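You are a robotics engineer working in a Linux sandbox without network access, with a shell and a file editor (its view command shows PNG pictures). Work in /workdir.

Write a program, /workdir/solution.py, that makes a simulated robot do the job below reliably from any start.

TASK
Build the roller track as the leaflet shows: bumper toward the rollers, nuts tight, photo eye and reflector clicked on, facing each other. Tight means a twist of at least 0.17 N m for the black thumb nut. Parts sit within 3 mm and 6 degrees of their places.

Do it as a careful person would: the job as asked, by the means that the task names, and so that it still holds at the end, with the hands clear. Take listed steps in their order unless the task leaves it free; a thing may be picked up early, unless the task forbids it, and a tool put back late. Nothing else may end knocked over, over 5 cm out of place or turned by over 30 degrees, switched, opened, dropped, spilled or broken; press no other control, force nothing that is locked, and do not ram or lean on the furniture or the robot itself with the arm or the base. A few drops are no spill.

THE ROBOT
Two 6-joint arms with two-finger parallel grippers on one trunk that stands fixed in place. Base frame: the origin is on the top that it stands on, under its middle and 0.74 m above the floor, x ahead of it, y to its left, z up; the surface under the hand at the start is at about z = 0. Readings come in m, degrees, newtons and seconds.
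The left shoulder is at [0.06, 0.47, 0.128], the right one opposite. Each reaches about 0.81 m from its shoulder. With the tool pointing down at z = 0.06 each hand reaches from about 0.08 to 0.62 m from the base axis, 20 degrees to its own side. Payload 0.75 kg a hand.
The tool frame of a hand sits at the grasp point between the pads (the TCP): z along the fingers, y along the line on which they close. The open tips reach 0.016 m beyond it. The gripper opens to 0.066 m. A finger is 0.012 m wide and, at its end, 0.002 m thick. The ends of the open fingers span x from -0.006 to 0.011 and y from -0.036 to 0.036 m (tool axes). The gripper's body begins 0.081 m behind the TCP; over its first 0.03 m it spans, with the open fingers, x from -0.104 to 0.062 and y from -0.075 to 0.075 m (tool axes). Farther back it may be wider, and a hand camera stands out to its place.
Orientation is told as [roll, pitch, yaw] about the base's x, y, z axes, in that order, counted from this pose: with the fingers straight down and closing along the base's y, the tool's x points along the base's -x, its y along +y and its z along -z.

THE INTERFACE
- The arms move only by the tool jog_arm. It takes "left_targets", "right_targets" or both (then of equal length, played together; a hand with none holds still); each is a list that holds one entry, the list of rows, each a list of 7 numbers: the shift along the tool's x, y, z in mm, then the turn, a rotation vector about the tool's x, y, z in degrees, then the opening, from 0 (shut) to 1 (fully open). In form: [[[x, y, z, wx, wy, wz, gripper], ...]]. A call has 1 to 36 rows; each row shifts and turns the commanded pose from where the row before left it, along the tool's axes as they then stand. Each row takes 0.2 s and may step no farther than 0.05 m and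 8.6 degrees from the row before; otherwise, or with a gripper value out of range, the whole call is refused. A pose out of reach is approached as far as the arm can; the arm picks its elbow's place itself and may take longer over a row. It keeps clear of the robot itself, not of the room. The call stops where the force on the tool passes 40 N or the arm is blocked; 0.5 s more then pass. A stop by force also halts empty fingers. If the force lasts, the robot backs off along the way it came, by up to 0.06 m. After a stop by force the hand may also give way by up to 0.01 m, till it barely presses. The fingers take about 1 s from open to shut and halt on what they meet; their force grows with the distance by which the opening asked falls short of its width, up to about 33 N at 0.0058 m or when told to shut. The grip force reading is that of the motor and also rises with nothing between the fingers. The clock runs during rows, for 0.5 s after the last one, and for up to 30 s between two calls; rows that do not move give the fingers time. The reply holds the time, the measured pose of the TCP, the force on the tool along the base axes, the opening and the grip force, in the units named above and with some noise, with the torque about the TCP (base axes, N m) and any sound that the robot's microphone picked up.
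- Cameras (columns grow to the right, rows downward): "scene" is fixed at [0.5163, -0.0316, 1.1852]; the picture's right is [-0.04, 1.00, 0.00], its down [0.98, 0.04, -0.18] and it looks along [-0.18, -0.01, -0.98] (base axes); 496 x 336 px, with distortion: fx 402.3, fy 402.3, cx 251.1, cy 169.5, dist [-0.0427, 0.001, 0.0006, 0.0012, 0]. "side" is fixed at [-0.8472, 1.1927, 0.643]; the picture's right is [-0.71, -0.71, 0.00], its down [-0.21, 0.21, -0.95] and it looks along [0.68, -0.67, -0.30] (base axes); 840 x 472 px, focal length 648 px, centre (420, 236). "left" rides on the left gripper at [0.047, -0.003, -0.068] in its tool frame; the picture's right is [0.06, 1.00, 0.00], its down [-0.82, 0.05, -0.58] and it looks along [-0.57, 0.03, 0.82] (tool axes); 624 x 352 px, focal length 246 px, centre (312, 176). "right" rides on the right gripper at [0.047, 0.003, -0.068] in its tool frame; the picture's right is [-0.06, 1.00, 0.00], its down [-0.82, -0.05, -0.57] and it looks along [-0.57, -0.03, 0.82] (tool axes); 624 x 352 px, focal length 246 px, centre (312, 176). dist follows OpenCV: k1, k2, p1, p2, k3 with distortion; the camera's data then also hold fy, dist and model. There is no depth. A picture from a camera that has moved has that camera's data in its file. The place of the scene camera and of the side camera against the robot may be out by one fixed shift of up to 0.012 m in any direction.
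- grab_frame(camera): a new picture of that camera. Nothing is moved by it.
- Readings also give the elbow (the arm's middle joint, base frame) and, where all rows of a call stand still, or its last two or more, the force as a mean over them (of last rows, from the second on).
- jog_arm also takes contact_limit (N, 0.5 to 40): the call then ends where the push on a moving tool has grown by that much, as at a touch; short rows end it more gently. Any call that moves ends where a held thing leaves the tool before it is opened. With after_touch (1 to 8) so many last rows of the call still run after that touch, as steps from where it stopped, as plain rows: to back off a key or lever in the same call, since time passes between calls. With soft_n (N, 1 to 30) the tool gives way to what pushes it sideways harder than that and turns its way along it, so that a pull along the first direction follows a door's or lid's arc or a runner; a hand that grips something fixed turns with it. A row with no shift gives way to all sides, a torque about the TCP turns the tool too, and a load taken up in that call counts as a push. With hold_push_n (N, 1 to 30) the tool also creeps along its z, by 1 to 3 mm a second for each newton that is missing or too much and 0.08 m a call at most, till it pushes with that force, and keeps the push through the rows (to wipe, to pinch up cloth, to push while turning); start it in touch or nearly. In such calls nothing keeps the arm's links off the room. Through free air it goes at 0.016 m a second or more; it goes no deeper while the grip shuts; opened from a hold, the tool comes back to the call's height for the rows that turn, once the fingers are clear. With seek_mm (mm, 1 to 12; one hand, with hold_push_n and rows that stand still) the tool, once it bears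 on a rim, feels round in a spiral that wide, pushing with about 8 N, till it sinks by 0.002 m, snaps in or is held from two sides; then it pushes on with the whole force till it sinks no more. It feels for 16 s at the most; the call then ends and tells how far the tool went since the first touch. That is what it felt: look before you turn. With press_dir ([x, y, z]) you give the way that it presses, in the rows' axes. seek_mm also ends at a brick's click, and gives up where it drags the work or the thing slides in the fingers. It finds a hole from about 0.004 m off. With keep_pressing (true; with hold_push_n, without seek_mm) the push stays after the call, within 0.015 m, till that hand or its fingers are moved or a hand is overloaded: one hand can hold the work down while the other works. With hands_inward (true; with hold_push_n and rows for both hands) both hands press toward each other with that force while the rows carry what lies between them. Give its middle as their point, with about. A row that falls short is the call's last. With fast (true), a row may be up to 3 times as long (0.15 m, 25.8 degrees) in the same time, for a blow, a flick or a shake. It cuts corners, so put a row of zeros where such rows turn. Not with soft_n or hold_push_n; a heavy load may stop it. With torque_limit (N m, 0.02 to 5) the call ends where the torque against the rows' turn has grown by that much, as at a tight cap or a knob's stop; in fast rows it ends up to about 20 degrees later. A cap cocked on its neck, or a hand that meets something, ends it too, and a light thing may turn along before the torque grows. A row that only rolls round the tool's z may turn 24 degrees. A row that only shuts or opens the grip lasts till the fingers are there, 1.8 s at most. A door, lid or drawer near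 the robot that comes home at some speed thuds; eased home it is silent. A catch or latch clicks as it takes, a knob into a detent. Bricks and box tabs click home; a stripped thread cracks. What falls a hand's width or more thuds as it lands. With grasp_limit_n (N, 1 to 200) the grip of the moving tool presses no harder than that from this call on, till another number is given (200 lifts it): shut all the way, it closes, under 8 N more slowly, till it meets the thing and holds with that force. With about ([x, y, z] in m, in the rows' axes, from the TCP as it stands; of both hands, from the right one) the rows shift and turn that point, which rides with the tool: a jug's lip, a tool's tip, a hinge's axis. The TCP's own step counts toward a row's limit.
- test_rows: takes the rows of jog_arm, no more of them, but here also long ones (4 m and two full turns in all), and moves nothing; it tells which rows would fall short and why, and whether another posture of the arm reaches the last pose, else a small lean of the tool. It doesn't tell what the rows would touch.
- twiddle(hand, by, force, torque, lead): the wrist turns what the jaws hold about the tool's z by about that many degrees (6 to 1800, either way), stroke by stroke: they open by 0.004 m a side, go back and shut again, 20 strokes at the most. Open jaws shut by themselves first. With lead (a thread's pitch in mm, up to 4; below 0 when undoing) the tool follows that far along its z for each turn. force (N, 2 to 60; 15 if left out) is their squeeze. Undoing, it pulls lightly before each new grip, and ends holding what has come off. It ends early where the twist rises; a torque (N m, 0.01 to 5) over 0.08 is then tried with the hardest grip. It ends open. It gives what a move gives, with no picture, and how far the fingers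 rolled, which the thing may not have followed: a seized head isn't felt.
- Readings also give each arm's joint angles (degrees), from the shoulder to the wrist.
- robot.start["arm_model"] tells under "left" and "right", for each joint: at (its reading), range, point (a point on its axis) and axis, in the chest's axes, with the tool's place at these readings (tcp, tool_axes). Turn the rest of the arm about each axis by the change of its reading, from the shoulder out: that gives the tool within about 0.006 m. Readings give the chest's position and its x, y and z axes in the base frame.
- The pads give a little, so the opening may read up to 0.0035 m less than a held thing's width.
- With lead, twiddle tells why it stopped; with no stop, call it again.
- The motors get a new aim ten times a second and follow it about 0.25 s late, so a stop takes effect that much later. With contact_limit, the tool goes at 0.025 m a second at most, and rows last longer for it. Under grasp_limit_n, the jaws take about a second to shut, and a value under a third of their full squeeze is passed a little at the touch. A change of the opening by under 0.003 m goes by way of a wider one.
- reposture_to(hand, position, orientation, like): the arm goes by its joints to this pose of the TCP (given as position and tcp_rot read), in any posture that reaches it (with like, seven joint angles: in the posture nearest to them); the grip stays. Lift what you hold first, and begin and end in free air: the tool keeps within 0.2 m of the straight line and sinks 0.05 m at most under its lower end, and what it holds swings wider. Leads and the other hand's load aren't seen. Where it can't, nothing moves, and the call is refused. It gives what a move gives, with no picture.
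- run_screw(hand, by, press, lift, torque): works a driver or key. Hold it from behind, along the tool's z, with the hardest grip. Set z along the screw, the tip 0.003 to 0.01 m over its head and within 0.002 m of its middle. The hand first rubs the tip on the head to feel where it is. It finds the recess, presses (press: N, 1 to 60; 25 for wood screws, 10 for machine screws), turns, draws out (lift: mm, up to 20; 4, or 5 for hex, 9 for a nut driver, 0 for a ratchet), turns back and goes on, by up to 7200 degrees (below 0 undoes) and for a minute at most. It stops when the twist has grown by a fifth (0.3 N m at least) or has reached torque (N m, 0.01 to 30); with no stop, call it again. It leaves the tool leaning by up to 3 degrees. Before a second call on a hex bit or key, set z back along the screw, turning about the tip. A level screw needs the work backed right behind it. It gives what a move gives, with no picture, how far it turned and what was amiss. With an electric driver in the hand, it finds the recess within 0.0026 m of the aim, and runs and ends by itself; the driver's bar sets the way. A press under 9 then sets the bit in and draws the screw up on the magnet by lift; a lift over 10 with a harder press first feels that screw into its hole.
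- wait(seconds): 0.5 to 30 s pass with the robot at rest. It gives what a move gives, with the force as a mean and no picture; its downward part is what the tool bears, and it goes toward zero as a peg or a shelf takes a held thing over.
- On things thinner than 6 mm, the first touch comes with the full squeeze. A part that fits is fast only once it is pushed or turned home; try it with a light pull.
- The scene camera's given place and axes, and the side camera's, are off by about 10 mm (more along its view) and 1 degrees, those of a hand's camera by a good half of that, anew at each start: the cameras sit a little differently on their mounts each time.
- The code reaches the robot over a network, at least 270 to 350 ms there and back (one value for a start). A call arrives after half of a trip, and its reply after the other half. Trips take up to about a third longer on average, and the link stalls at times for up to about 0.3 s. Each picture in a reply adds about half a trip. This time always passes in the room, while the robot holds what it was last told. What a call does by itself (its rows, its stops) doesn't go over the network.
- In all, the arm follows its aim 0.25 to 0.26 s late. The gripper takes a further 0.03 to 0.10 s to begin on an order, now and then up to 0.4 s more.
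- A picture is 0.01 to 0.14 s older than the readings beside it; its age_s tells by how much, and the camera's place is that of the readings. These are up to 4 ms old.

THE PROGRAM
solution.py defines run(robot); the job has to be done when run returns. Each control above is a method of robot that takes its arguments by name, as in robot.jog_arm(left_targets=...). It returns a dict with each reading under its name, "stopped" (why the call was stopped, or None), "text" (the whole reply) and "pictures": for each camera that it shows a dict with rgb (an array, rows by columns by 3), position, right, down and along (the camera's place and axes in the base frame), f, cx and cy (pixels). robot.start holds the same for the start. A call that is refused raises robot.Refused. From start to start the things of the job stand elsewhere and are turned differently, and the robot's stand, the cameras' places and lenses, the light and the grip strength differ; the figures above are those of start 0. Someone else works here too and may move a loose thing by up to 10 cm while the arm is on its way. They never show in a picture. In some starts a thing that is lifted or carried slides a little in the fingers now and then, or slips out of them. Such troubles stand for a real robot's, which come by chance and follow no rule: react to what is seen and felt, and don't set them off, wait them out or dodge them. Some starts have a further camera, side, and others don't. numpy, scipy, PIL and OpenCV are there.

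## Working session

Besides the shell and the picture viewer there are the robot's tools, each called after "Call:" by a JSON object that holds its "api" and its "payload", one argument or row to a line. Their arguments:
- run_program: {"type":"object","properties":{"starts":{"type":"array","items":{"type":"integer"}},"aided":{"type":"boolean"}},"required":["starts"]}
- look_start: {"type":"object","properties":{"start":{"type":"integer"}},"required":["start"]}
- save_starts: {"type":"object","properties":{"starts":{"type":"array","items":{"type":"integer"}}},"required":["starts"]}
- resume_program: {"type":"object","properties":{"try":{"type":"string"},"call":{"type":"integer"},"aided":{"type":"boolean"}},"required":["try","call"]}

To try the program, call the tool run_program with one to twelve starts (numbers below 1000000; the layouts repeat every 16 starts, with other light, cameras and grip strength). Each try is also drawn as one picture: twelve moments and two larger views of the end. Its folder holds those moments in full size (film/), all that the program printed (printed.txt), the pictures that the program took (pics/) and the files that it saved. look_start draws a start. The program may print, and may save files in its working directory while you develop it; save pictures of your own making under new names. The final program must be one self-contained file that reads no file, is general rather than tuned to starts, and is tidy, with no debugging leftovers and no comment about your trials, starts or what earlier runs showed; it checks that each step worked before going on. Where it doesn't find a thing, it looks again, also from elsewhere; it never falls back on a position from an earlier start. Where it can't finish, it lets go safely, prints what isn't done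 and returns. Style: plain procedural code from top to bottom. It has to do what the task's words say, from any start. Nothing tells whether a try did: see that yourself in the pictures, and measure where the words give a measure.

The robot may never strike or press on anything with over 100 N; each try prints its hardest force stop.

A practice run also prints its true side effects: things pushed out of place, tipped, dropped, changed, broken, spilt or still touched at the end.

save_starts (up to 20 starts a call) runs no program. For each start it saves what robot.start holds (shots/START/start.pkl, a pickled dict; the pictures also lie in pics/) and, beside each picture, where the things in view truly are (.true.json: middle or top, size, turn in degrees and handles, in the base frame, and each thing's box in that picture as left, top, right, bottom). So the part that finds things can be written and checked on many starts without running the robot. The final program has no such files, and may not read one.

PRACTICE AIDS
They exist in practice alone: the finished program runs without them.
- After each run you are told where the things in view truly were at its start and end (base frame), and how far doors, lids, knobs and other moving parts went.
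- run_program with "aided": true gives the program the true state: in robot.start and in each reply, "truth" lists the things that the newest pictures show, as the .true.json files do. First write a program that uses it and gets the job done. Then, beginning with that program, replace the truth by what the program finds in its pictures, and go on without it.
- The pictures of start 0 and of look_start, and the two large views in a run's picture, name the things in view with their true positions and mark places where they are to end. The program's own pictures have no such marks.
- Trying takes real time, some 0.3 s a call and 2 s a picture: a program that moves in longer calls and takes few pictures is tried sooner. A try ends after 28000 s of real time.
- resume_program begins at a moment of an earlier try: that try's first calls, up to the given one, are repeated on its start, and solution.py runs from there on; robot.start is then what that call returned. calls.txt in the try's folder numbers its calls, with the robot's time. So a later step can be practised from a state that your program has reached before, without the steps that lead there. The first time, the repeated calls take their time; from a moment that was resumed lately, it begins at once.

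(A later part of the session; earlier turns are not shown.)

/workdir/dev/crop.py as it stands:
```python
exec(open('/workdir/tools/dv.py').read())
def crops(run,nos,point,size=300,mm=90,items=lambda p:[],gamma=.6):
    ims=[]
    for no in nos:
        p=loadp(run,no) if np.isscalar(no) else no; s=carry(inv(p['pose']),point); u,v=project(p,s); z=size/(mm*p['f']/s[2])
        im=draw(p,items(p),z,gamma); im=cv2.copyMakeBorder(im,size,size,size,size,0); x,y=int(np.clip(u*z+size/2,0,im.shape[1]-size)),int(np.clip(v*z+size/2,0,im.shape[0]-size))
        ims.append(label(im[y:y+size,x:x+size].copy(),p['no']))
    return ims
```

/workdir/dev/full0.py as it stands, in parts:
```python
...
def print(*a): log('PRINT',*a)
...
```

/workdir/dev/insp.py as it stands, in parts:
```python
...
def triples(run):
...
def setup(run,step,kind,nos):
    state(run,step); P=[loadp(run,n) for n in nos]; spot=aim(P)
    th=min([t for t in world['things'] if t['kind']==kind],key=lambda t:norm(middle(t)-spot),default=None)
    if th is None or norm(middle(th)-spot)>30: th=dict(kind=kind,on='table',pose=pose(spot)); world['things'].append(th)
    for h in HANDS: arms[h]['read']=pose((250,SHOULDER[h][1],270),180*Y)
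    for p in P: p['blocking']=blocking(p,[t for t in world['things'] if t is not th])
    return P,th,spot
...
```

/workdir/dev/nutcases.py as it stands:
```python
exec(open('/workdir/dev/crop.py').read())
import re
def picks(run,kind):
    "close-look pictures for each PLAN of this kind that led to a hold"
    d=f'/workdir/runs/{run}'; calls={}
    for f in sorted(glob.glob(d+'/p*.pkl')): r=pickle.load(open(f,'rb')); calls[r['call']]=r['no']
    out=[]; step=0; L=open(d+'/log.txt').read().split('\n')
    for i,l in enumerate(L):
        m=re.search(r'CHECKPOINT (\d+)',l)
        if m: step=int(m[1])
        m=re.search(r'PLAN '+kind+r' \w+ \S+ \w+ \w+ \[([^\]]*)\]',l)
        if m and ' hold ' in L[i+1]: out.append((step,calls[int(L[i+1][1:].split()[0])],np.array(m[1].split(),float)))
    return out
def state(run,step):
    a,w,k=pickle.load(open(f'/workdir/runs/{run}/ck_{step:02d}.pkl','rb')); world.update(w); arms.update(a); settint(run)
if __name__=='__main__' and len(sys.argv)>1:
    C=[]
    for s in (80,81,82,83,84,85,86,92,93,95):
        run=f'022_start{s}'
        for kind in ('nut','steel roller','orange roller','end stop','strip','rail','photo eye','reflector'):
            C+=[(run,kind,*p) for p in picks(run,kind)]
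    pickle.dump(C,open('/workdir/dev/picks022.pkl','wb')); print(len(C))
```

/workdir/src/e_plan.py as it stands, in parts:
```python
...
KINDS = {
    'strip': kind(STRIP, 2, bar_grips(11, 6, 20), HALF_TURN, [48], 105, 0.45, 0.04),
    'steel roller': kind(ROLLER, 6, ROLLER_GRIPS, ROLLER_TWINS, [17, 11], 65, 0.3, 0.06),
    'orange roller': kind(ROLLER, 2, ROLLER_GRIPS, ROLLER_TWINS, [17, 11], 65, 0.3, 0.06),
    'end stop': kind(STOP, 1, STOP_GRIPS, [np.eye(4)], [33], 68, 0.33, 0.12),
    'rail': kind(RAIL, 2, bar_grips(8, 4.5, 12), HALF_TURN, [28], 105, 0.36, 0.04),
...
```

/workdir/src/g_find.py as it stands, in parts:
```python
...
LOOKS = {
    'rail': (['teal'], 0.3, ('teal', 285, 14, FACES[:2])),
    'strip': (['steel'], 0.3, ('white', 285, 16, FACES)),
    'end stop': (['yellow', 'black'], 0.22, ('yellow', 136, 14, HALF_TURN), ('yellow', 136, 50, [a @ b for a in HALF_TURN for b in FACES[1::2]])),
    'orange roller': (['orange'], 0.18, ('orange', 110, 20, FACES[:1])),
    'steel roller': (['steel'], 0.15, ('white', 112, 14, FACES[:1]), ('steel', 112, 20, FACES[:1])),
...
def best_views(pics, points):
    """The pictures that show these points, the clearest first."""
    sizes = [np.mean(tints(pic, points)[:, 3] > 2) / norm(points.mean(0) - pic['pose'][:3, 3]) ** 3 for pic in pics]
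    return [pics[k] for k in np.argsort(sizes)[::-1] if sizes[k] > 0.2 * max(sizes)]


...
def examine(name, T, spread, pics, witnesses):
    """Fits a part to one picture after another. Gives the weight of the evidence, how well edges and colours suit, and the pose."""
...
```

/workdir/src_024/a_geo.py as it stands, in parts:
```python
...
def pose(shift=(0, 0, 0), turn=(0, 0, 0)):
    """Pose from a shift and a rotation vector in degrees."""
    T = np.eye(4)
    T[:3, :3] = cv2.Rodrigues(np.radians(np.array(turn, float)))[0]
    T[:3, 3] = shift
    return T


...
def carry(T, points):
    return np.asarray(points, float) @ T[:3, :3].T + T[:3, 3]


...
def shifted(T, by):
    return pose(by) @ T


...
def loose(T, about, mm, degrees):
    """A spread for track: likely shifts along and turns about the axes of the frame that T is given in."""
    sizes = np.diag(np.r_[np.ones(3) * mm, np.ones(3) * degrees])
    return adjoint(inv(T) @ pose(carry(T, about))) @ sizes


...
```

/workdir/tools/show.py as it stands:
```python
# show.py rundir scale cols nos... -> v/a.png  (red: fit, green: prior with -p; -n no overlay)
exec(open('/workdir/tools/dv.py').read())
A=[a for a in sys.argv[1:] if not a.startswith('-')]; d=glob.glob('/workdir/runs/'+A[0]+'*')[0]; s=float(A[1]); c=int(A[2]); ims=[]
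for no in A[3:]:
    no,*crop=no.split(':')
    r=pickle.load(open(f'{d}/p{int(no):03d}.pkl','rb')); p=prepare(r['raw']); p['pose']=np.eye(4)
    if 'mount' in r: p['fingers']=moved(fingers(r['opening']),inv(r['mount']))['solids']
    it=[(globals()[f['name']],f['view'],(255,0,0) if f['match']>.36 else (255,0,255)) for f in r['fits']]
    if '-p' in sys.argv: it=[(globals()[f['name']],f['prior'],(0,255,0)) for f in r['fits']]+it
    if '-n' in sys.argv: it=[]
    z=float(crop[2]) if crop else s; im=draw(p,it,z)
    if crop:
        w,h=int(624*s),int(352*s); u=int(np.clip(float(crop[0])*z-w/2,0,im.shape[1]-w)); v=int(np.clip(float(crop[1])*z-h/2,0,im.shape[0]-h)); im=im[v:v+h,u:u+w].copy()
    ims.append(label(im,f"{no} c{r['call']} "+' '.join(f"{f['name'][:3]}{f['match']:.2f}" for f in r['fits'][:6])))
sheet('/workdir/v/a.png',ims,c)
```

```bash
cd /workdir && ls dev tools && cat tools/mk.py dev/full.py tools/dv.py dev/stray.py && cat dev/hook.py 2>/dev/null | head -120
```

```text
dev:
alias.py
bed.pkl
bed.py
close.py
crop.py
det.py
e1.py
e10.py
e11.py
e12.py
e13.py
e14.py
e2.py
e3.py
e4.py
e5.py
e6.py
e7.py
e8.py
e9.py
fing.py
fric.py
fric2.py
full.py
full0.py
go.py
hook.py
inhand.py
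insp.py
kin.pkl
kin.py
kin2.py
kin3.py
leaf.py
leaf2.py
mock.py
mos.py
nutcases.py
nutfit.py
parts.py
peg.py
picks022.pkl
plan1.py
plan2.py
pv.py
rol.py
rolfit.py
rolvar.py
small.py
start.py
stopfit.py
stray.py
strays.pkl
stress.py
sv.py
tmp.py
tru.py
x0.py

tools:
calls.py
dv.py
grid.py
mk.py
plot.py
sheet.py
show.py
smoke.py
sub.py
tr.py
up.py
# mk.py experiment.py : solution.py = src/* + dev/hook.py + experiment
import glob,sys
s=''.join(open(f).read() for f in sorted(glob.glob('/workdir/src/*.py')))
if len(sys.argv)>1: s+='\n\n'+open('/workdir/dev/hook.py').read()+'\n\n'+''.join(open(f).read() for f in sys.argv[1:])
compile(s,'solution.py','exec'); open('/workdir/solution.py','w').write(s)
_S['limit']=3300
def print(*a): log('PRINT',*a)
_persist=persist
def persist(what,*a):
    log('=====',what,f'cpu {time.process_time():.0f}')
    try: r=_persist(what,*a)
    except Exception as e:
        if 'dev time' in str(e): raise
        log('CRASH',traceback.format_exc()); r=False
    _S['step']=_S.get('step',0)+1
    if not r:
        log('FAILED',what); _S['fails']=_S.get('fails',0)+1
        if _S['fails']>2 or 'bed' in what or 'strip' in what: return False
        _persist('clear',lambda:(draw_back(),stand_clear()))
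    checkpoint(f"{_S['step']:02d}"); return True
run=dev(run)
import os; os.environ['OPENBLAS_NUM_THREADS']='1'
import glob,pickle,sys,time,json
import numpy as np, cv2
np.set_printoptions(precision=2,suppress=True,linewidth=170)
for _f in sorted(glob.glob('/workdir/src/*.py')): exec(compile(open(_f).read(),_f,'exec'))
def draw(pic,items,s=2,gamma=0.7,others=()):
    im=cv2.resize((255*(pic['rgb']/255.)**gamma).astype(np.uint8),None,fx=s,fy=s,interpolation=cv2.INTER_CUBIC)
    for it in items:
        shape,T=it[:2]; col=it[2] if len(it)>2 else (255,0,0)
        f=outline(pic,shape,T,others)
        if len(f)==0: continue
        for p in project(pic,carry(inv(pic['pose'])@T,f[:,:3])):
            cv2.circle(im,tuple(int(v) for v in ((p+.5)*s-.5)*16),int(8*max(1,s/2)),col,-1,cv2.LINE_AA,4)
    return im
def label(im,t): cv2.putText(im,str(t),(4,14),0,0.5,(255,255,0),1); return im
def sheet(f,ims,c):
    h=max(i.shape[0] for i in ims); w=max(i.shape[1] for i in ims)
    W=np.zeros((h*((len(ims)+c-1)//c),w*c,3),np.uint8)
    for k,i in enumerate(ims): W[k//c*h:k//c*h+i.shape[0],k%c*w:k%c*w+i.shape[1]]=i
    cv2.imwrite(f,W[:,:,::-1])
MOUNT0={h:frame(np.array([s*.0600,.9982,0]),np.array([-.574,s*.0345,.818]),[47,-s*3,-68]) for h,s in(('left',1),('right',-1))}
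def rpy(a): return Rotation.from_euler('xyz',a,degrees=True).as_matrix()@np.diag([-1.,1,-1])
def stpose(st,h):
    T=np.eye(4); T[:3,:3]=rpy(st[h+'_tcp_rot']); T[:3,3]=np.array(st[h+'_position'])*1000; return T
def load(f):
    L=pickle.load(open(f,'rb')); P=[]; M={}
    for l in L:
        p=prepare(l['pic']); p.update(cam=l['cam'],tag=l['tag'],st=l['st'],truth=l.get('truth')); P.append(p)
        h=l['cam']
        if h in MOUNT0:
            p['opening']=l['st'][h+'_opening']*1000
            if h not in M:
                p['pose']=MOUNT0[h]
                b=max((track(p,finger_edges(p['opening']),pose((0,0,z)),np.diag([4,3,3,.4,.4,.4])) for z in(-10,-5,0,5,10)),key=lambda f:f['match'])
                M[h]=inv(b['pose'])@MOUNT0[h]; print(h,'mount',unstep(b['pose']),b['match'])
            p['mount']=M[h]; p['tool']=p['read']@inv(MOUNT0[h]); p['pose']=p['tool']@M[h]
            p['fingers']=moved(fingers(p['opening']),inv(M[h]))['solids']
    return P
def wspread(T,centre,mm,deg):
    "spread in shape frame for world-axis shifts and turns about centre"
    R=T[:3,:3].T; c=carry(inv(T),centre); S=np.zeros((6,6)); S[:3,:3]=R*mm; S[3:,3:]=R*deg; S[:3,3:]=np.radians(np.cross(c,S[3:,3:].T)).T; return S
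def shapefit(make,P0,pics,Ts,fixed=(),iters=4,reach=(3,2,2,1.5,1.5,1.5),others=None,sig=3):
    "joint fit of shape parameters and per-picture poses"
    p=dict(P0); K=[k for k in p if k not in fixed]; Ts=list(Ts)
    for it in range(iters):
        S=make(p); dS=[make(dict(p,**{k:p[k]+.002})) for k in K]
        H=np.zeros((len(K)+6*len(pics),)*2); g=np.zeros(len(H)); ms=[]
        for j,pic in enumerate(pics):
            f=outline(pic,S,Ts[j],others[j] if others else (),gap=1.5); px,n,mv=linearise(pic,Ts[j],f); way,cl=nearest_edges(pic,px,n,reach[it]); Jp=np.einsum('ni,nij->nj',n,mv)
            eye=carry(inv(Ts[j]),pic['pose'][:3,3])
            def allpts(S):
                o=[np.vstack(S['edges'])[:,:6]]
                for a,b,r in S['tubes']:
                    ax=unit(b-a); out=eye-a-ax*((eye-a)@ax); near=min(.9,r/norm(out))
                    for s in(-1,1):
                        rim=r*(near*unit(out)+s*np.sqrt(1-near**2)*np.cross(ax,unit(out))); o.append(edge(a+rim,b+rim,Z,Z)['edges'][0][:,:6])
                return np.vstack(o)
            A=allpts(S); from scipy.spatial import cKDTree; idx=cKDTree(A).query(f)[1]
            J=np.zeros((len(f),len(H))); J[:,len(K)+6*j:][:,:6]=Jp
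            for k,s in enumerate(dS):
                B=allpts(s)
                if len(B)==len(A): J[:,k]=((B-A)[idx,:3]*Jp[:,:3]).sum(1)/.002
            w=cl/(1+(way/(.4*reach[it]))**2)**2; H+=(J.T*w)@J; g+=(J.T*w)@way; ms.append(np.mean(cl*np.exp(-(way/.8)**2)))
        H[range(len(K)),range(len(K))]+=1/sig**2; H+=np.eye(len(H))*1e-3
        d=np.linalg.solve(H,g)
        for k,v in zip(K,d): p[k]+=v
        Ts=[T@step(v) for T,v in zip(Ts,d[len(K):].reshape(-1,6))]
    sd=np.sqrt(np.diag(np.linalg.inv(H)))
    print(' '.join(f'{k}={p[k]:.2f}({s:.2f})' for k,s in zip(K,sd)),np.array(ms))
    return p,Ts
def loadp(run,no):
    d=glob.glob('/workdir/runs/'+run+'*')[0]; r=pickle.load(open(f'{d}/p{int(no):03d}.pkl','rb')); p=prepare(r['raw']); p['no']=no; p['rec']=r
    if 'mount' in r: p.update(pose=r['pose'],hand=r['hand'],fingers=moved(fingers(r['opening']),inv(r['mount']))['solids'])
    return p
def ray(p,u,v): return p['pose'][:3,:3]@np.r_[(np.array([u,v])-p['centre'])/p['f'],1]
def ground(p,u,v,z=0): r=ray(p,u,v); o=p['pose'][:3,3]; return o+r*(z-o[2])/r[2]
def tri(*obs):
    A=np.zeros((3,3)); b=np.zeros(3)
    for p,u,v in obs: r=unit(ray(p,u,v)); M=np.eye(3)-np.outer(r,r); A+=M; b+=M@p['pose'][:3,3]
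    return np.linalg.solve(A,b)
def log(*a): pass
def settint(run):
    P=[loadp(run,k) for k in range(2,9) if glob.glob('/workdir/runs/'+run+f'*/p{k:03d}.pkl')]
    for h in HANDS: arms.setdefault(h,{})['table']=table_tint([p for p in P if p['hand']==h][-3:])
exec(open('/workdir/tools/dv.py').read())
import re
def cases(pat='023_start*'):
    out=[]
    for d in sorted(glob.glob('/workdir/runs/'+pat)):
        run=d.split('/')[-1]; calls={}
        for f in glob.glob(d+'/p*.pkl'):
            r=pickle.load(open(f,'rb')); calls[r['call']]=r['no']
        ck='01'; prev=0; fresh=False
        for l in open(d+'/log.txt'):
            if l[0]!='[': continue
            n=int(l[1:].split()[0])
            if 'CHECKPOINT' in l: ck=l.split()[-1]
            if 'PRINT' in l: prev=n
            if 'DROP ' in l: fresh=np.array(l.split('at [')[1].split(']')[0].split(),float)
            if 'STRAY' in l:
                m=re.search(r'STRAY ([a-z ]+) \[([^\]]*)\] ([\d.-]+) (\w+)',l); xy=np.array(m.group(2).split(),float)
                if fresh is not False and m.group(4)=='True' and norm(xy-fresh[:2])<60:
                    out.append(dict(run=run,ck=ck,name=m.group(1),spot=pose((*xy,0),float(m.group(3))*Z),nos=[calls[c] for c in sorted(calls) if prev<c<=n][-3:],call=n)); fresh=False
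                prev=n
    return out
def loadcase(c):
    a,w,n=pickle.load(open(f"/workdir/runs/{c['run']}/ck_{c['ck']}.pkl",'rb')); arms.update(a); world.update(w)
    P=[loadp(c['run'],k) for k in c['nos']]
    for p in P:
        F=[f for f in p['rec']['fits'] if f['name']=='BED' and f['match']>.3]
        p['blocking']=blocking({},world['things'])
    return P
if sys.argv[0].endswith('stray.py'):
    C=cases(); pickle.dump(C,open('/workdir/dev/strays.pkl','wb'))
    for i,c in enumerate(C): print(i,c['run'],c['ck'],c['name'],c['spot'][:2,3],c['nos'])
import pickle,time,sys,traceback,os
np.set_printoptions(precision=2,suppress=True,linewidth=200)
_LOG=open('log.txt','w',buffering=1)
_S=dict(n=0,pics=0,t=0,cur=None)
_print=print
def log(*a): _print(f"[{_S['n']} {_S['t']:.0f}s]",*a,file=_LOG)
def down(x,y,z,yaw=0,pitch=0): return pose((x,y,z),(0,0,yaw))@pose(turn=(0,180+pitch,0))
def truth(name):
    return [t for t in world['truth'] if name in t['name']]
class _R:
    def __init__(s,r): s.r=r; s.start=r.start; s.Refused=r.Refused
    def __getattr__(s,k):
        f=getattr(s.r,k)
        def g(**a):
            if _S['t']>_S.get('limit',1e9): raise Exception('dev time limit')
            r=f(**a); _S['n']+=1; _S['t']=r.get('time',_S['t'])
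            if 'truth' in r: world['truth']=r['truth']['things'] if isinstance(r['truth'],dict) else r['truth']
            if k=='grab_frame':
                _flush(); _S['pics']+=1; p=r['pictures'][a['camera']]; _S['raw']=p
            elif k!='test_rows':
                h=a.get('hand') or ('left' if 'left_targets' in a else 'right')
                extra=[l for l in r['text'].split('\n') if not l.startswith(('left_','right_','time','chest')) and 'joints allow' not in l]
                if extra or _S.get('verbose'): log('  >',k,{x:v for x,v in a.items() if 'targets' not in x},'F',r[h+'_ft_force'],'M',r[h+'_moment'],'open',r[h+'_opening'],r[h+'_gripper_force'],' / '.join(extra))
            return r
        return g
def _flush():
    c=_S['cur']
    if c: pickle.dump(c,open(f"p{c['no']:03d}.pkl",'wb'))
    _S['cur']=None
_look0=look
def look(hand):
    pic=_look0(hand); _S['cur']=dict(no=_S['pics'],call=_S['n'],raw=_S['raw'],hand=hand,pose=pic['pose'],mount=arms[hand]['mount'],opening=arms[hand]['opening'],fits=[]); return pic
_hunt0=hunt
def hunt(pic,shape,T,spread,others=(),**k):
    t=time.process_time(); f=_hunt0(pic,shape,T,spread,others,**k)
    name=([n for n,v in globals().items() if v is shape]+['BED'])[0]
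    if _S['cur']: _S['cur']['fits'].append(dict(name=name,prior=inv(pic['pose'])@T,view=inv(pic['pose'])@f['pose'],spread=spread,match=f['match'],others=[(carry(inv(pic['pose']),c),p@pic['pose']) for c,p in others] if name=='ROLLER' else ()))
    log(f"  p{_S['pics']} {name} m{f['match']:.2f} n{f['count']}",unstep(inv(T)@f['pose']),'sd',np.sqrt(np.diag(np.linalg.inv(f['told']+1e-4*np.eye(6)))).round(1),f"{time.process_time()-t:.1f}s"); return f
def checkpoint(name):
    pickle.dump((arms,{k:v for k,v in world.items() if k!='robot'},_S['n']),open(f'ck_{name}.pkl','wb')); log('CHECKPOINT',name)
def restore(robot,f):
    a,w,n=pickle.load(open('/workdir/runs/'+f,'rb')); arms.update(a); world.update(w,robot=robot); _S['n']=n
def dev(f):
    def run(robot):
        t=robot.start.get('truth')
        if t: world['truth']=t['things'] if isinstance(t,dict) else t
        try: f(_R(robot))
        except Exception: log(traceback.format_exc()); _print(traceback.format_exc()[-150:])
        _flush()
    return run
def view(hand,target,d,yaw,lean):
    T=down(0,0,0,yaw,35-lean); T[:3,3]=np.array(target)-T[:3,:3]@(MOUNT[hand][:3,3]+MOUNT[hand][:3,2]*d); return T
def tpose(t,dz=0): return pose(np.array(t['centre'])*1000+[0,0,dz],(0,0,t['yaw']))
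def wspread(T,mm,deg):
    R=T[:3,:3].T; S=np.zeros((6,6)); S[:3,:3]=R*mm; S[3:,3:]=R*deg; return S

_play0=play
_MV=open('moves.txt','w')
def play(hand,aims,grip=None,**o):
    a=arms[hand]; before=joints(hand,a['read']); a0=joints(hand,a['aim']); sag=a['sag'].copy(); who=sys._getframe(1).f_code.co_name+'<'+sys._getframe(2).f_code.co_name
    try: return _play0(hand,aims,grip,**o)
    finally: _print(_S['n'],_S['t'],hand,who,len(aims),int(held(hand) is not None),*np.r_[before,a0,joints(hand,aims[-1]),joints(hand,a['read']),sag,a['force']].round(3),file=_MV,flush=True)
_hold0=hold_at
def hold_at(hand,T,mm,high,points):
    n=_S['n']
    try: _hold0(hand,T,mm,high,points)
    finally:
        off=np.reshape(carry(tool(hand),points)-carry(T,points),(-1,3)); log('  hold_at',_S['n']-n,off[norm(off[:,:2]).argmax()].round(1))
def _true(thing):
    tr=world.get('truth') or []; b=[t for t in tr if 'bed' in t['name']]
    if b: _S['tbed']=pose(np.array(b[0]['centre'])*[1000,1000,0],b[0]['yaw']*Z)@pose(-13.5*X)
    c=[t for t in tr if thing['kind'].split()[-1] in t['name'] and thing['kind'].split()[0] in t['name']]
    if not c or 'tbed' not in _S: return ''
    m=carry(inv(world['bed']),middle(thing)); B=pose(_S['tbed'][:3,3],heading(world['bed'][:3,0])*Z) if abs((heading(world['bed'][:3,0])-heading(_S['tbed'][:3,0])+180)%360-180)<1 else _S['tbed']
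    t=min(c,key=lambda t:norm(carry(inv(B),np.array(t['centre'])*1000)-m)); d=carry(inv(B),np.array(t['centre'])*1000)-m
    return f"TRUE-est {d.round(1)} yaw {(t['yaw']-heading(B[:3,0])+180)%360-180:.0f} tilt {t['tilt']}" if norm(d)<45 else ''
_log0=log
def log(*a):
    if a[0] in ('hover','down','wiggled','result','NUT','HARD','hold','place','seated'):
        l=sys._getframe(1).f_locals; a+=(_true(l.get('thing') or l.get('nut')),)
    _log0(*a)
```

```bash
cd /workdir && cat dev/mock.py dev/det.py dev/insp.py | head -150; grep -n "INSPECT\|STRAY\|PRINT\|FAILED" runs/024_start104/log.txt | tail -50
```

```text
# kinematic dry run of the whole job on a detected layout: python dev/mock.py START..
exec(open('/workdir/dev/sv.py').read())
def sag_and_slack(h,a): return np.zeros(6),np.full(6,1e-3)
def learn_lag(*a): pass
class M:
    class Refused(Exception): pass
    t=0
    def reply(s,stop=None):
        r=dict(stopped=stop,text='heard: snap' if any(held(h) and held(h)['kind'] in CLICKING and 'place' not in held(h) and near_bed(middle(held(h)),30) and 30<where(held(h))[2,3]<35 for h in HANDS) else '')
        for h in HANDS:
            T=s.T[h]; r[h+'_position']=T[:3,3]/1000; r[h+'_tcp_rot']=Rotation.from_matrix(T[:3,:3]*[-1,1,-1]).as_euler('xyz',degrees=True); r[h+'_opening']=s.o[h]/1000; r[h+'_ft_force']=[0,0,0]; r[h+'_moment']=[0,0,.4*(s.o[h]<30)]
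        return r
    def jog_arm(s,**a):
        h='left' if 'left_targets' in a else 'right'; rows=a[h+'_targets'][0]; s.t+=len(rows)*.2+.9
        for r in rows:
            assert norm(np.array(r[:3]))<=50 and (norm(np.array(r[3:6]))<=8.6 or norm(np.array(r[3:5]))<.01 and abs(r[5])<=24),r
            s.T[h]=s.T[h]@step(np.array(r[:6])); s.o[h]=r[6]*66 if r[6]>0 else s.w[h]
            j=joints(h,s.T[h])
            if j[2]<5 or abs(j[5])>172 or abs(j[3])>110 or j[4]>128: s.bad.append(f"{h[0]}{j.round()}")
            if len(s.hit)<6 and s.T[h][2,3]>5:
                c=clearance(s.T[h],gripper(0,int(s.o[h])),world["fixtures"],-99)
                if c<3: s.hit.append(f"{c:.0f}@{s.T[h][:3,3].round()}"+"<".join(sys._getframe(k).f_code.co_name for k in (3,4,5)))
        return s.reply()
    def twiddle(s,**a): return s.reply('x')
_c=close_on; _p=persist
def close_on(way): world['robot'].w[way['hand']]=way['width']; return _c(way)
def look(h): world['robot'].t+=.6; return dict(hand=h)
def observe(*a): return True
def observe_held(*a): return True
def sight_bed(p): return dict(match=1,count=999)
def observe_lying(*a): return True
def grab(c): return dict(pose=np.eye(4))
def match(thing,pic,T,*a): return dict(match=.9,pose=T)
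def inspect(t): t['sure']=True
_w=post_watcher
def post_watcher(t): r=_w(t); O.append('W'+str(len(r))); return r
def calibrate(): pass
def begin(r): pass
_g=grip_nut
def grip_nut(h,*a): world['robot'].w[h]=23; _g(h,*a)
def log(*a):
    if a[0]=='PLAN': O.append(f"{a[1][:3]}:{a[2][0]}{a[3]:.1f}{'H'*a[4]}{'R'*a[5]}/{a[8]:.0f}")
    if a[0]=='place': O[-1]+=f"/{a[4]:.0f}"
    if a[0]=='STROKES': O.append(f"{a[1][0]}{a[2]}..{a[3]}")
def persist(*a):
    R.bad=[]; R.hit=[]; r=_p(*a)
    if R.bad or R.hit: O.append(f"<{len(R.bad)} {R.bad[:1]} {R.hit}>")
    return r
for s in sys.argv[1:]:
    P,D=loadsv(s); world.update(things=pickle.load(open(f'/tmp/things{s}.pkl','rb')),heard='',lost=None,misses=[],surveys=0,errors=np.zeros(33),overview={},scene_error=np.zeros(3),bad_grips=[]); world['fixtures']=fixtures()
    for t in world['things']: t.update(sure=True,jams=0,tries=0,near=np.zeros((0,3)))
    world['bare']=cv2.erode((suits('table',plan_view(P))>.5).astype(np.uint8),np.ones((7,7)))>0
    R=M(); R.T={h:arms[h]['read'] for h in HANDS}; R.o=dict(left=66,right=66); R.w={}; world['robot']=R; O=[]
    for h in HANDS: arms[h].update(sag=np.zeros(6),slack=np.ones(6),lag_doubt=np.eye(18)*.01); lose_aim(h)
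    t=time.process_time(); run(R); print(s,f"cpu {time.process_time()-t:.0f} sim {R.t:.0f}",' '.join(O),flush=True)
exec(open('/workdir/dev/sv.py').read())
def log(*a): O.append(a[1][:3]+" "+" ".join(a[2:][-4:]).replace("0.","."))
for s in sys.argv[1:]:
    P,D=loadsv(s); t=time.process_time(); world.update(things=[],misses=[],bare=False,pegs=[],strays=set(),bad_grips=[],surveys=1); O=[]; take_stock(P)
    odd=[(t['kind'],t['pose'][2,:3].round(1).tolist()) for t in world['things'] if 'roller' not in t['kind'] and t['pose'][2,2]<.97]
    print(s,int(s)%16,len(P),f'{time.process_time()-t:.0f}s',[n for n in KINDS if missing(n)],odd,'\n    ',', '.join(O),flush=True)
    pickle.dump(world['things'],open(f'/tmp/things{s}.pkl','wb'))
exec(open('/workdir/dev/nutcases.py').read().split("if __name__")[0])
def triples(run):
    "(step, pictures) of each INSPECT"
    d=f'/workdir/runs/{run}'; calls=[]
    for f in sorted(glob.glob(d+'/p*.pkl')): r=pickle.load(open(f,'rb')); calls.append((r['call'],r['no']))
    out=[]; step=0; kind=None
    for l in open(d+'/log.txt'):
        m=re.search(r'CHECKPOINT (\d+)',l)
        if m: step=int(m[1])
        m=re.search(r'===== fit the (.*) cpu',l)
        if m: kind=m[1]
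        if ' INSPECT ' in l: n=int(l[1:].split()[0]); out.append((step,kind,[no for c,no in calls if n-7<=c<=n][-3:]))
    return out
def aim(P):
    return tri(*[(p,*(p['centre']+[0,-.1*p['f']])) for p in P])
def setup(run,step,kind,nos):
    state(run,step); P=[loadp(run,n) for n in nos]; spot=aim(P)
    th=min([t for t in world['things'] if t['kind']==kind],key=lambda t:norm(middle(t)-spot),default=None)
    if th is None or norm(middle(th)-spot)>30: th=dict(kind=kind,on='table',pose=pose(spot)); world['things'].append(th)
    for h in HANDS: arms[h]['read']=pose((250,SHOULDER[h][1],270),180*Y)
    for p in P: p['blocking']=blocking(p,[t for t in world['things'] if t is not th])
    return P,th,spot
def ortho(P,c,z,mm=40,s=3):
    g=c*[1,1,0]+np.dstack([*np.mgrid[-mm:mm:1/s,-mm:mm:1/s],np.full((2*mm*s,2*mm*s),z)])
    return [(255*(sample(p['rgb'],project(p,carry(inv(p['pose']),g)))/255)**.6).astype(np.uint8) for p in P]
271:[364 792s] PRINT fit the end stop: the end stop does not go in
305:[404 859s] PRINT fit the end stop: the end stop does not go in
306:[411 876s] PRINT fit the end stop: the end stop has to be looked at and taken anew
374:[516 1098s] INSPECT 0.5559119638838699 [-1.25  2.11 -0.14  1.07  0.23  0.1 ] [ 0.02 -0.02  1.  ]
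375:[523 1120s] INSPECT 0.5197530868277939 [-0.52  1.54 -0.36 -0.7  -0.3   0.38] [0.03 0.01 1.  ]
376:[532 1157s] INSPECT 0.510192017161164 [ 2.41  2.91 -4.29  2.67 -0.09  0.29] [0.04 0.02 1.  ]
377:[539 1180s] INSPECT 0.5260409213233133 [-2.07  2.36  1.04  2.81 -0.42 -0.04] [-0.02 -0.01  1.  ]
447:[671 1438s] PRINT fit the nut: the fingers missed the nut
448:[680 1464s] INSPECT 0.044707115809556455 [  -0.01   -0.01    8.68 -179.79    0.49   -0.5 ] [ 0.  0. -1.]
449:[680 1464s] PRINT fit the nut: the nut is not where it was
451:[694 1511s] INSPECT 0.5815241587635421 [-0.01 -0.27  5.53  2.67  7.75  0.48] [ 0.02 -0.    1.  ]
630:[1016 2147s] INSPECT 0.4444121987071333 [-0.93 -0.83 -1.12  1.89 -0.42  0.09] [-0.13  0.32  0.94]
650:[1041 2211s] PRINT fit the reflector: the reflector does not go home
672:[1065 2258s] PRINT fit the reflector: the reflector does not sit in its place
678:[1077 2299s] INSPECT 0.2488304263292311 [  1.41  15.52 -15.03  75.31 -65.1   58.6 ] [ 1.    0.   -0.06]
679:[1077 2299s] PRINT fit the reflector: the reflector is not where it was
680:[1085 2329s] STRAY reflector [334. 502.] 0.0 False 0.02 [334.   502.    12.55] [1. 0. 0.]
681:[1092 2357s] STRAY reflector [190. 212.] 0.0 False 0.16 [199.5  208.92  22.5 ] [-0.24  0.97 -0.01]
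682:[1099 2378s] STRAY reflector [ 450. -206.] 0.0 False 0.32 [ 461.97 -202.73   12.42] [-0.9   0.44 -0.  ]
683:[1106 2402s] INSPECT 0.19663339389827458 [  4.21   0.02  -0.03  -1.49  -3.04 -29.86] [-1.   -0.07  0.05]
684:[1106 2402s] PRINT fit the reflector: the reflector is not where it was
686:[1123 2462s] STRAY reflector [330. 500.] 0.0 False 0.02 [330.   500.    12.55] [1. 0. 0.]
687:[1130 2489s] STRAY reflector [190. 212.] 0.0 False 0.16 [200.97 207.98  23.51] [-0.34  0.02  0.94]
688:[1137 2511s] STRAY reflector [ 450. -206.] 0.0 False 0.37 [ 462.17 -203.23   12.14] [-0.88  0.47  0.02]
689:[1144 2536s] STRAY reflector [382. 482.] 0.0 False 0.02 [382.   482.    12.55] [-1.  0.  0.]
690:[1151 2564s] STRAY reflector [208. 208.] 0.0 False 0.21 [210.78 189.54   9.8 ] [-0.99 -0.13 -0.04]
691:[1158 2588s] INSPECT 0.18933948520788235 [  2.78  -0.24  -1.93  -0.97   0.36 -32.06] [-1.   -0.07  0.02]
692:[1158 2588s] PRINT fit the reflector: the reflector is not where it was
694:[1175 2648s] STRAY reflector [332. 502.] 0.0 False 0.02 [332.   502.    12.55] [1. 0. 0.]
695:[1182 2676s] STRAY reflector [190. 212.] 0.0 False 0.09 [190.  212.   21.7] [0. 0. 1.]
696:[1188 2696s] STRAY reflector [382. 484.] 0.0 False 0.02 [382.  484.   18.6] [ 0. -1. -0.]
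697:[1194 2716s] STRAY reflector [360. 486.] 0.0 False 0.02 [360.   486.    12.55] [1. 0. 0.]
698:[1201 2738s] STRAY reflector [ 466. -210.] 0.0 False 0.37 [ 461.38 -203.21   12.54] [-0.88  0.47 -0.01]
710:[1285 2917s] PRINT fit the reflector: no reflector was found
711:[1293 2951s] STRAY reflector [332. 500.] 0.0 False 0.02 [332.  500.   21.7] [0. 0. 1.]
712:[1300 2979s] STRAY reflector [190. 212.] 0.0 False 0.16 [198.76 209.21  25.57] [-0.25 -0.    0.97]
713:[1307 3001s] STRAY reflector [ 450. -206.] 0.0 False 0.36 [ 462.29 -203.5    12.3 ] [-0.88 -0.47  0.  ]
714:[1314 3029s] STRAY reflector [208. 208.] 0.0 False 0.14 [200.88 207.35  23.18] [-0.18 -0.01  0.98]
715:[1321 3051s] STRAY reflector [ 472. -210.] 0.0 False 0.27 [ 461.47 -199.46   17.83] [-0.36  0.93 -0.02]
727:[1405 3213s] PRINT fit the reflector: no reflector was found
728:[1413 3243s] STRAY reflector [328. 504.] 0.0 False 0.03 [328.   504.    12.55] [1. 0. 0.]
729:[1420 3270s] STRAY reflector [190. 212.] 0.0 False 0.07 [180.55 211.99  19.19] [ 0.28 -0.    0.96]
730:[1427 3292s] STRAY reflector [ 450. -206.] 0.0 False 0.28 [ 461.28 -202.95   12.69] [-0.89  0.45 -0.07]
```

```bash
cd /workdir && python tools/show.py 024_start104 1.5 2 288 289 290 -n; ls runs/024_start104/ | grep ck_
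```

```text
ck_01.pkl
ck_02.pkl
ck_03.pkl
ck_04.pkl
ck_05.pkl
ck_06.pkl
ck_07.pkl
ck_08.pkl
ck_09.pkl
ck_10.pkl
ck_11.pkl
ck_12.pkl
ck_13.pkl
ck_14.pkl
ck_15.pkl
ck_16.pkl
ck_17.pkl
ck_18.pkl
```

View /workdir/v/a.png

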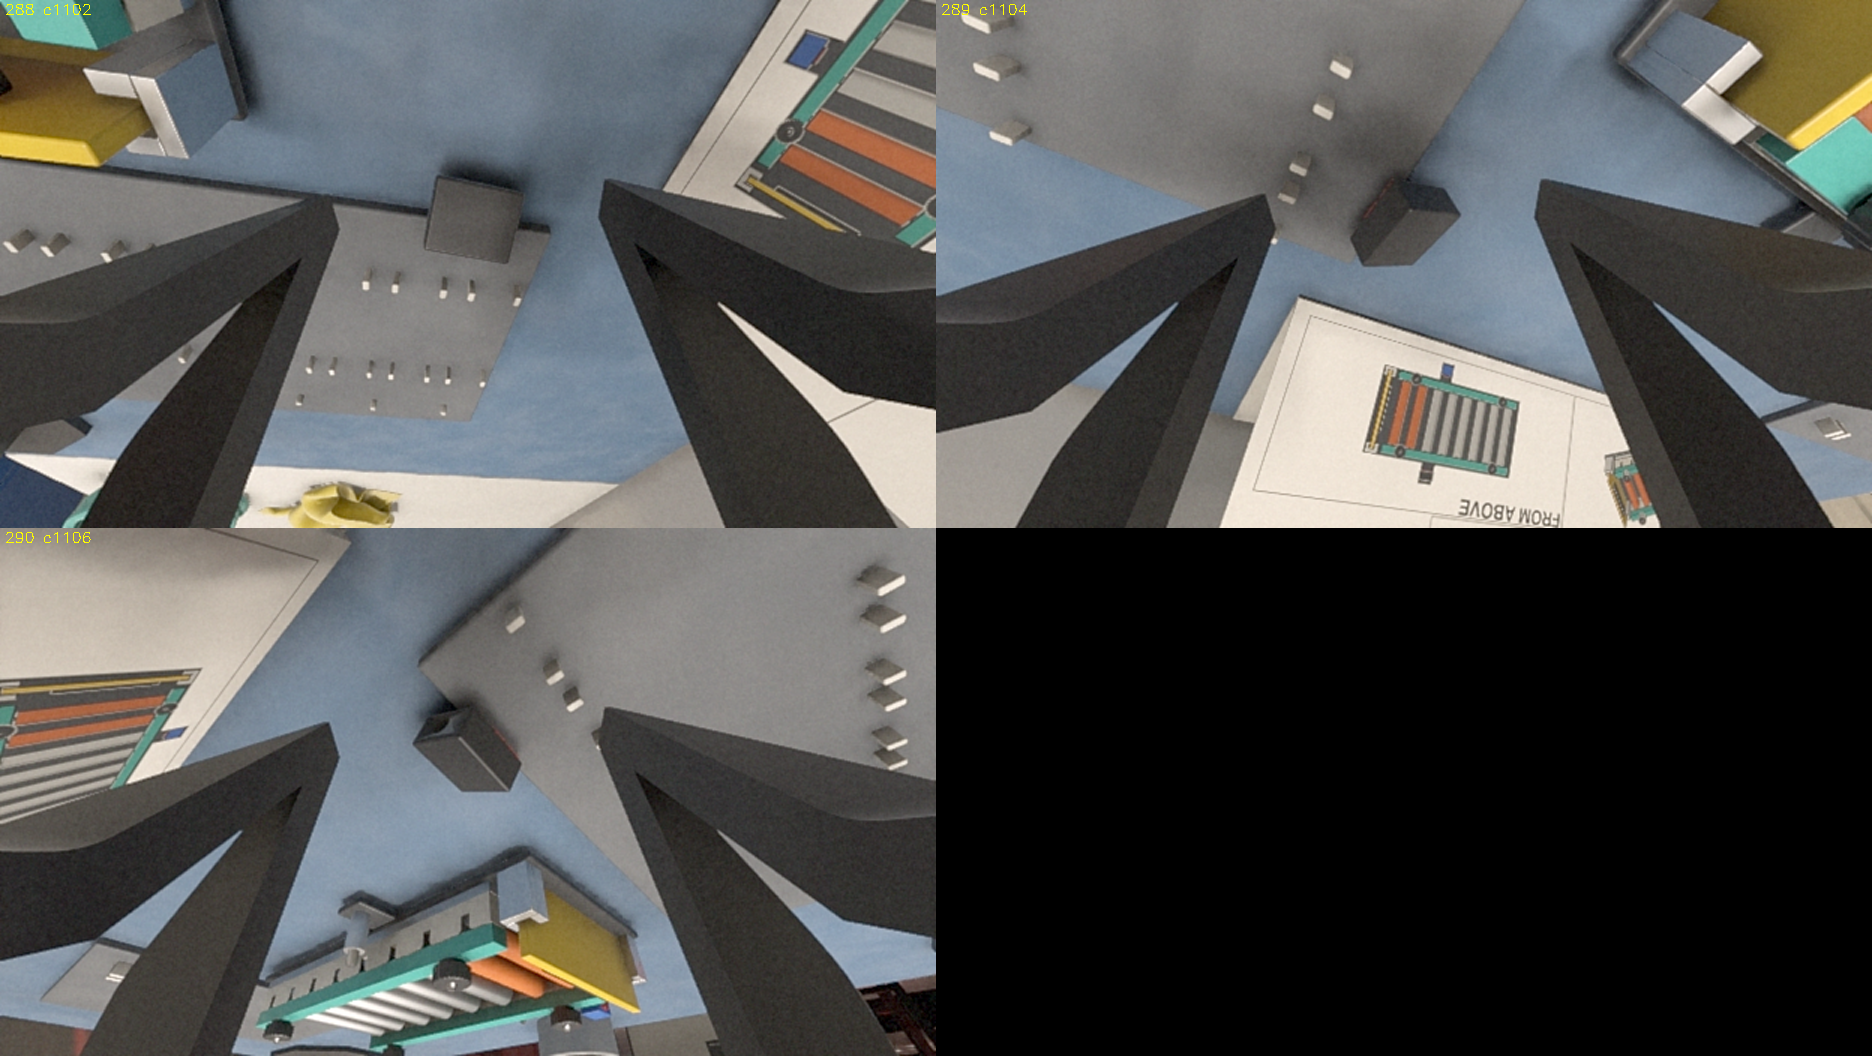

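```bash
cd /workdir && cat dev/nutcases.py | head -30; cat > /tmp/t1.py <<'EOF'
exec(open('/workdir/dev/insp.py').read())
def recognise2(name, spot, rests, pics, aloft=False):
    its, guesses = KINDS[name], []
    floors, doubt = ((3, 18, 33, 48), 8) if aloft else ((4,), 4)
    tilt = np.degrees(np.arctan(30 / max(its['size'].max(), 100))) if aloft else 5 if its['small'] else 2
    pics = best_views(pics, carry(spot, its['cloud'][::11] - its['middle'] + (np.mean(floors) + 10) * Z))[:4]
    for rest, floor in itertools.product(rests, floors) if pics else ():
        T = spot @ rest @ pose(-its['middle'])
        T = shifted(T, (floor - carry(T, its['cloud'])[:, 2].min()) * Z)
        spread = loose(T, its['middle'], np.array([5, 5, doubt]), np.array([tilt, tilt, 12 if its['small'] else 2 + 3 * aloft]))
        guesses.append(examine(name, T, spread, pics[:1], pics))
    for keep, high, degrees in ((8, 8, tilt / 2), (3, 4, 3), (3, 2, 2)) if aloft else ((4, 4, 6 if its['small'] else 2),):
        best = [T for _, _, T in sorted(guesses, key=lambda guess: -guess[0])[:keep]]
        guesses = [examine(name, T, loose(T, its['middle'], np.array([2.5, 2.5, high]), degrees), pics + pics[:1], pics) for T in best]
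    return max(guesses, key=lambda guess: guess[0], default=(0, 0, spot))[1:]
run='024_start104'
for step,kind,nos in triples(run)[-4:]:
    P,th,spot=setup(run,min(step,18),kind,nos)
    for aloft in (False,True):
        t=time.process_time(); s,T=recognise2(kind,pose(spot*[1,1,0]),LOOKS[kind][-1][-1],P,aloft)
        print(step,kind,nos,spot,aloft,round(s,2),carry(T,KINDS[kind]['middle']),T[2,:3],f'{time.process_time()-t:.0f}s',flush=True)
EOF
python /tmp/t1.py
```

```text
exec(open('/workdir/dev/crop.py').read())
import re
def picks(run,kind):
    "close-look pictures for each PLAN of this kind that led to a hold"
    d=f'/workdir/runs/{run}'; calls={}
    for f in sorted(glob.glob(d+'/p*.pkl')): r=pickle.load(open(f,'rb')); calls[r['call']]=r['no']
    out=[]; step=0; L=open(d+'/log.txt').read().split('\n')
    for i,l in enumerate(L):
        m=re.search(r'CHECKPOINT (\d+)',l)
        if m: step=int(m[1])
        m=re.search(r'PLAN '+kind+r' \w+ \S+ \w+ \w+ \[([^\]]*)\]',l)
        if m and ' hold ' in L[i+1]: out.append((step,calls[int(L[i+1][1:].split()[0])],np.array(m[1].split(),float)))
    return out
def state(run,step):
    a,w,k=pickle.load(open(f'/workdir/runs/{run}/ck_{step:02d}.pkl','rb')); world.update(w); arms.update(a); settint(run)
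if __name__=='__main__' and len(sys.argv)>1:
    C=[]
    for s in (80,81,82,83,84,85,86,92,93,95):
        run=f'022_start{s}'
        for kind in ('nut','steel roller','orange roller','end stop','strip','rail','photo eye','reflector'):
            C+=[(run,kind,*p) for p in picks(run,kind)]
    pickle.dump(C,open('/workdir/dev/picks022.pkl','wb')); print(len(C))Traceback (most recent call last):
  File "/tmp/t1.py", line 18, in <module>
    P,th,spot=setup(run,min(step,18),kind,nos)
              ~~~~~^^^^^^^^^^^^^^^^^^^^^^^^^^^
  File "<string>", line 21, in setup
  File "/workdir/src/f_move.py", line 61, in blocking
    shapes.append((join(BODY, fingers(arms[hand]['opening'])), tool(hand)))
                                                               ~~~~^^^^^^
  File "/workdir/src/d_arm.py", line 61, in tool
    return true_pose(hand, arms[hand]['read'])
  File "/workdir/src/d_arm.py", line 51, in true_pose
    return shifted(links(hand, joints(hand, read) + error[:6])[-1], error[6:9]) @ step(error[9:])
                                                                                  ~~~~^^^^^^^^^^^
TypeError: 'int' object is not callable
```

```bash
cd /workdir && sed -i 's/^for step,kind,nos in/for st,kind,nos in/; s/min(step,18)/min(st,18)/; s/print(step,kind/print(st,kind/' /tmp/t1.py && python /tmp/t1.py
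```

```text
18 reflector [261, 262, 263] [186.35 206.25  13.33] False 0.44 [183.76 208.83  21.9 ] [-0.13  0.32  0.94] 1s
18 reflector [261, 262, 263] [186.35 206.25  13.33] True 0.44 [183.82 208.84  21.94] [-0.13  0.32  0.94] 5s
18 reflector [275, 276, 277] [368.95 -42.76  52.67] False 0.35 [367.06 -43.04  15.31] [-1.   -0.09  0.02] 1s
18 reflector [275, 276, 277] [368.95 -42.76  52.67] True 0.25 [360.86 -38.23  26.47] [-1.   -0.08  0.01] 5s
18 reflector [288, 289, 290] [ 461.25 -203.06   14.71] False 0.19 [ 461.91 -204.34    9.51] [-1.   -0.08  0.06] 1s
18 reflector [288, 289, 290] [ 461.25 -203.06   14.71] True 0.33 [ 462.31 -201.93   11.17] [-0.87  0.49 -0.  ] 5s
18 reflector [310, 311, 312] [ 461.88 -204.77   15.77] False 0.19 [ 461.91 -200.96   13.92] [ 0.92 -0.4   0.02] 1s
18 reflector [310, 311, 312] [ 461.88 -204.77   15.77] True 0.34 [ 462.4  -202.08   11.37] [-0.87  0.49  0.  ] 5s
```

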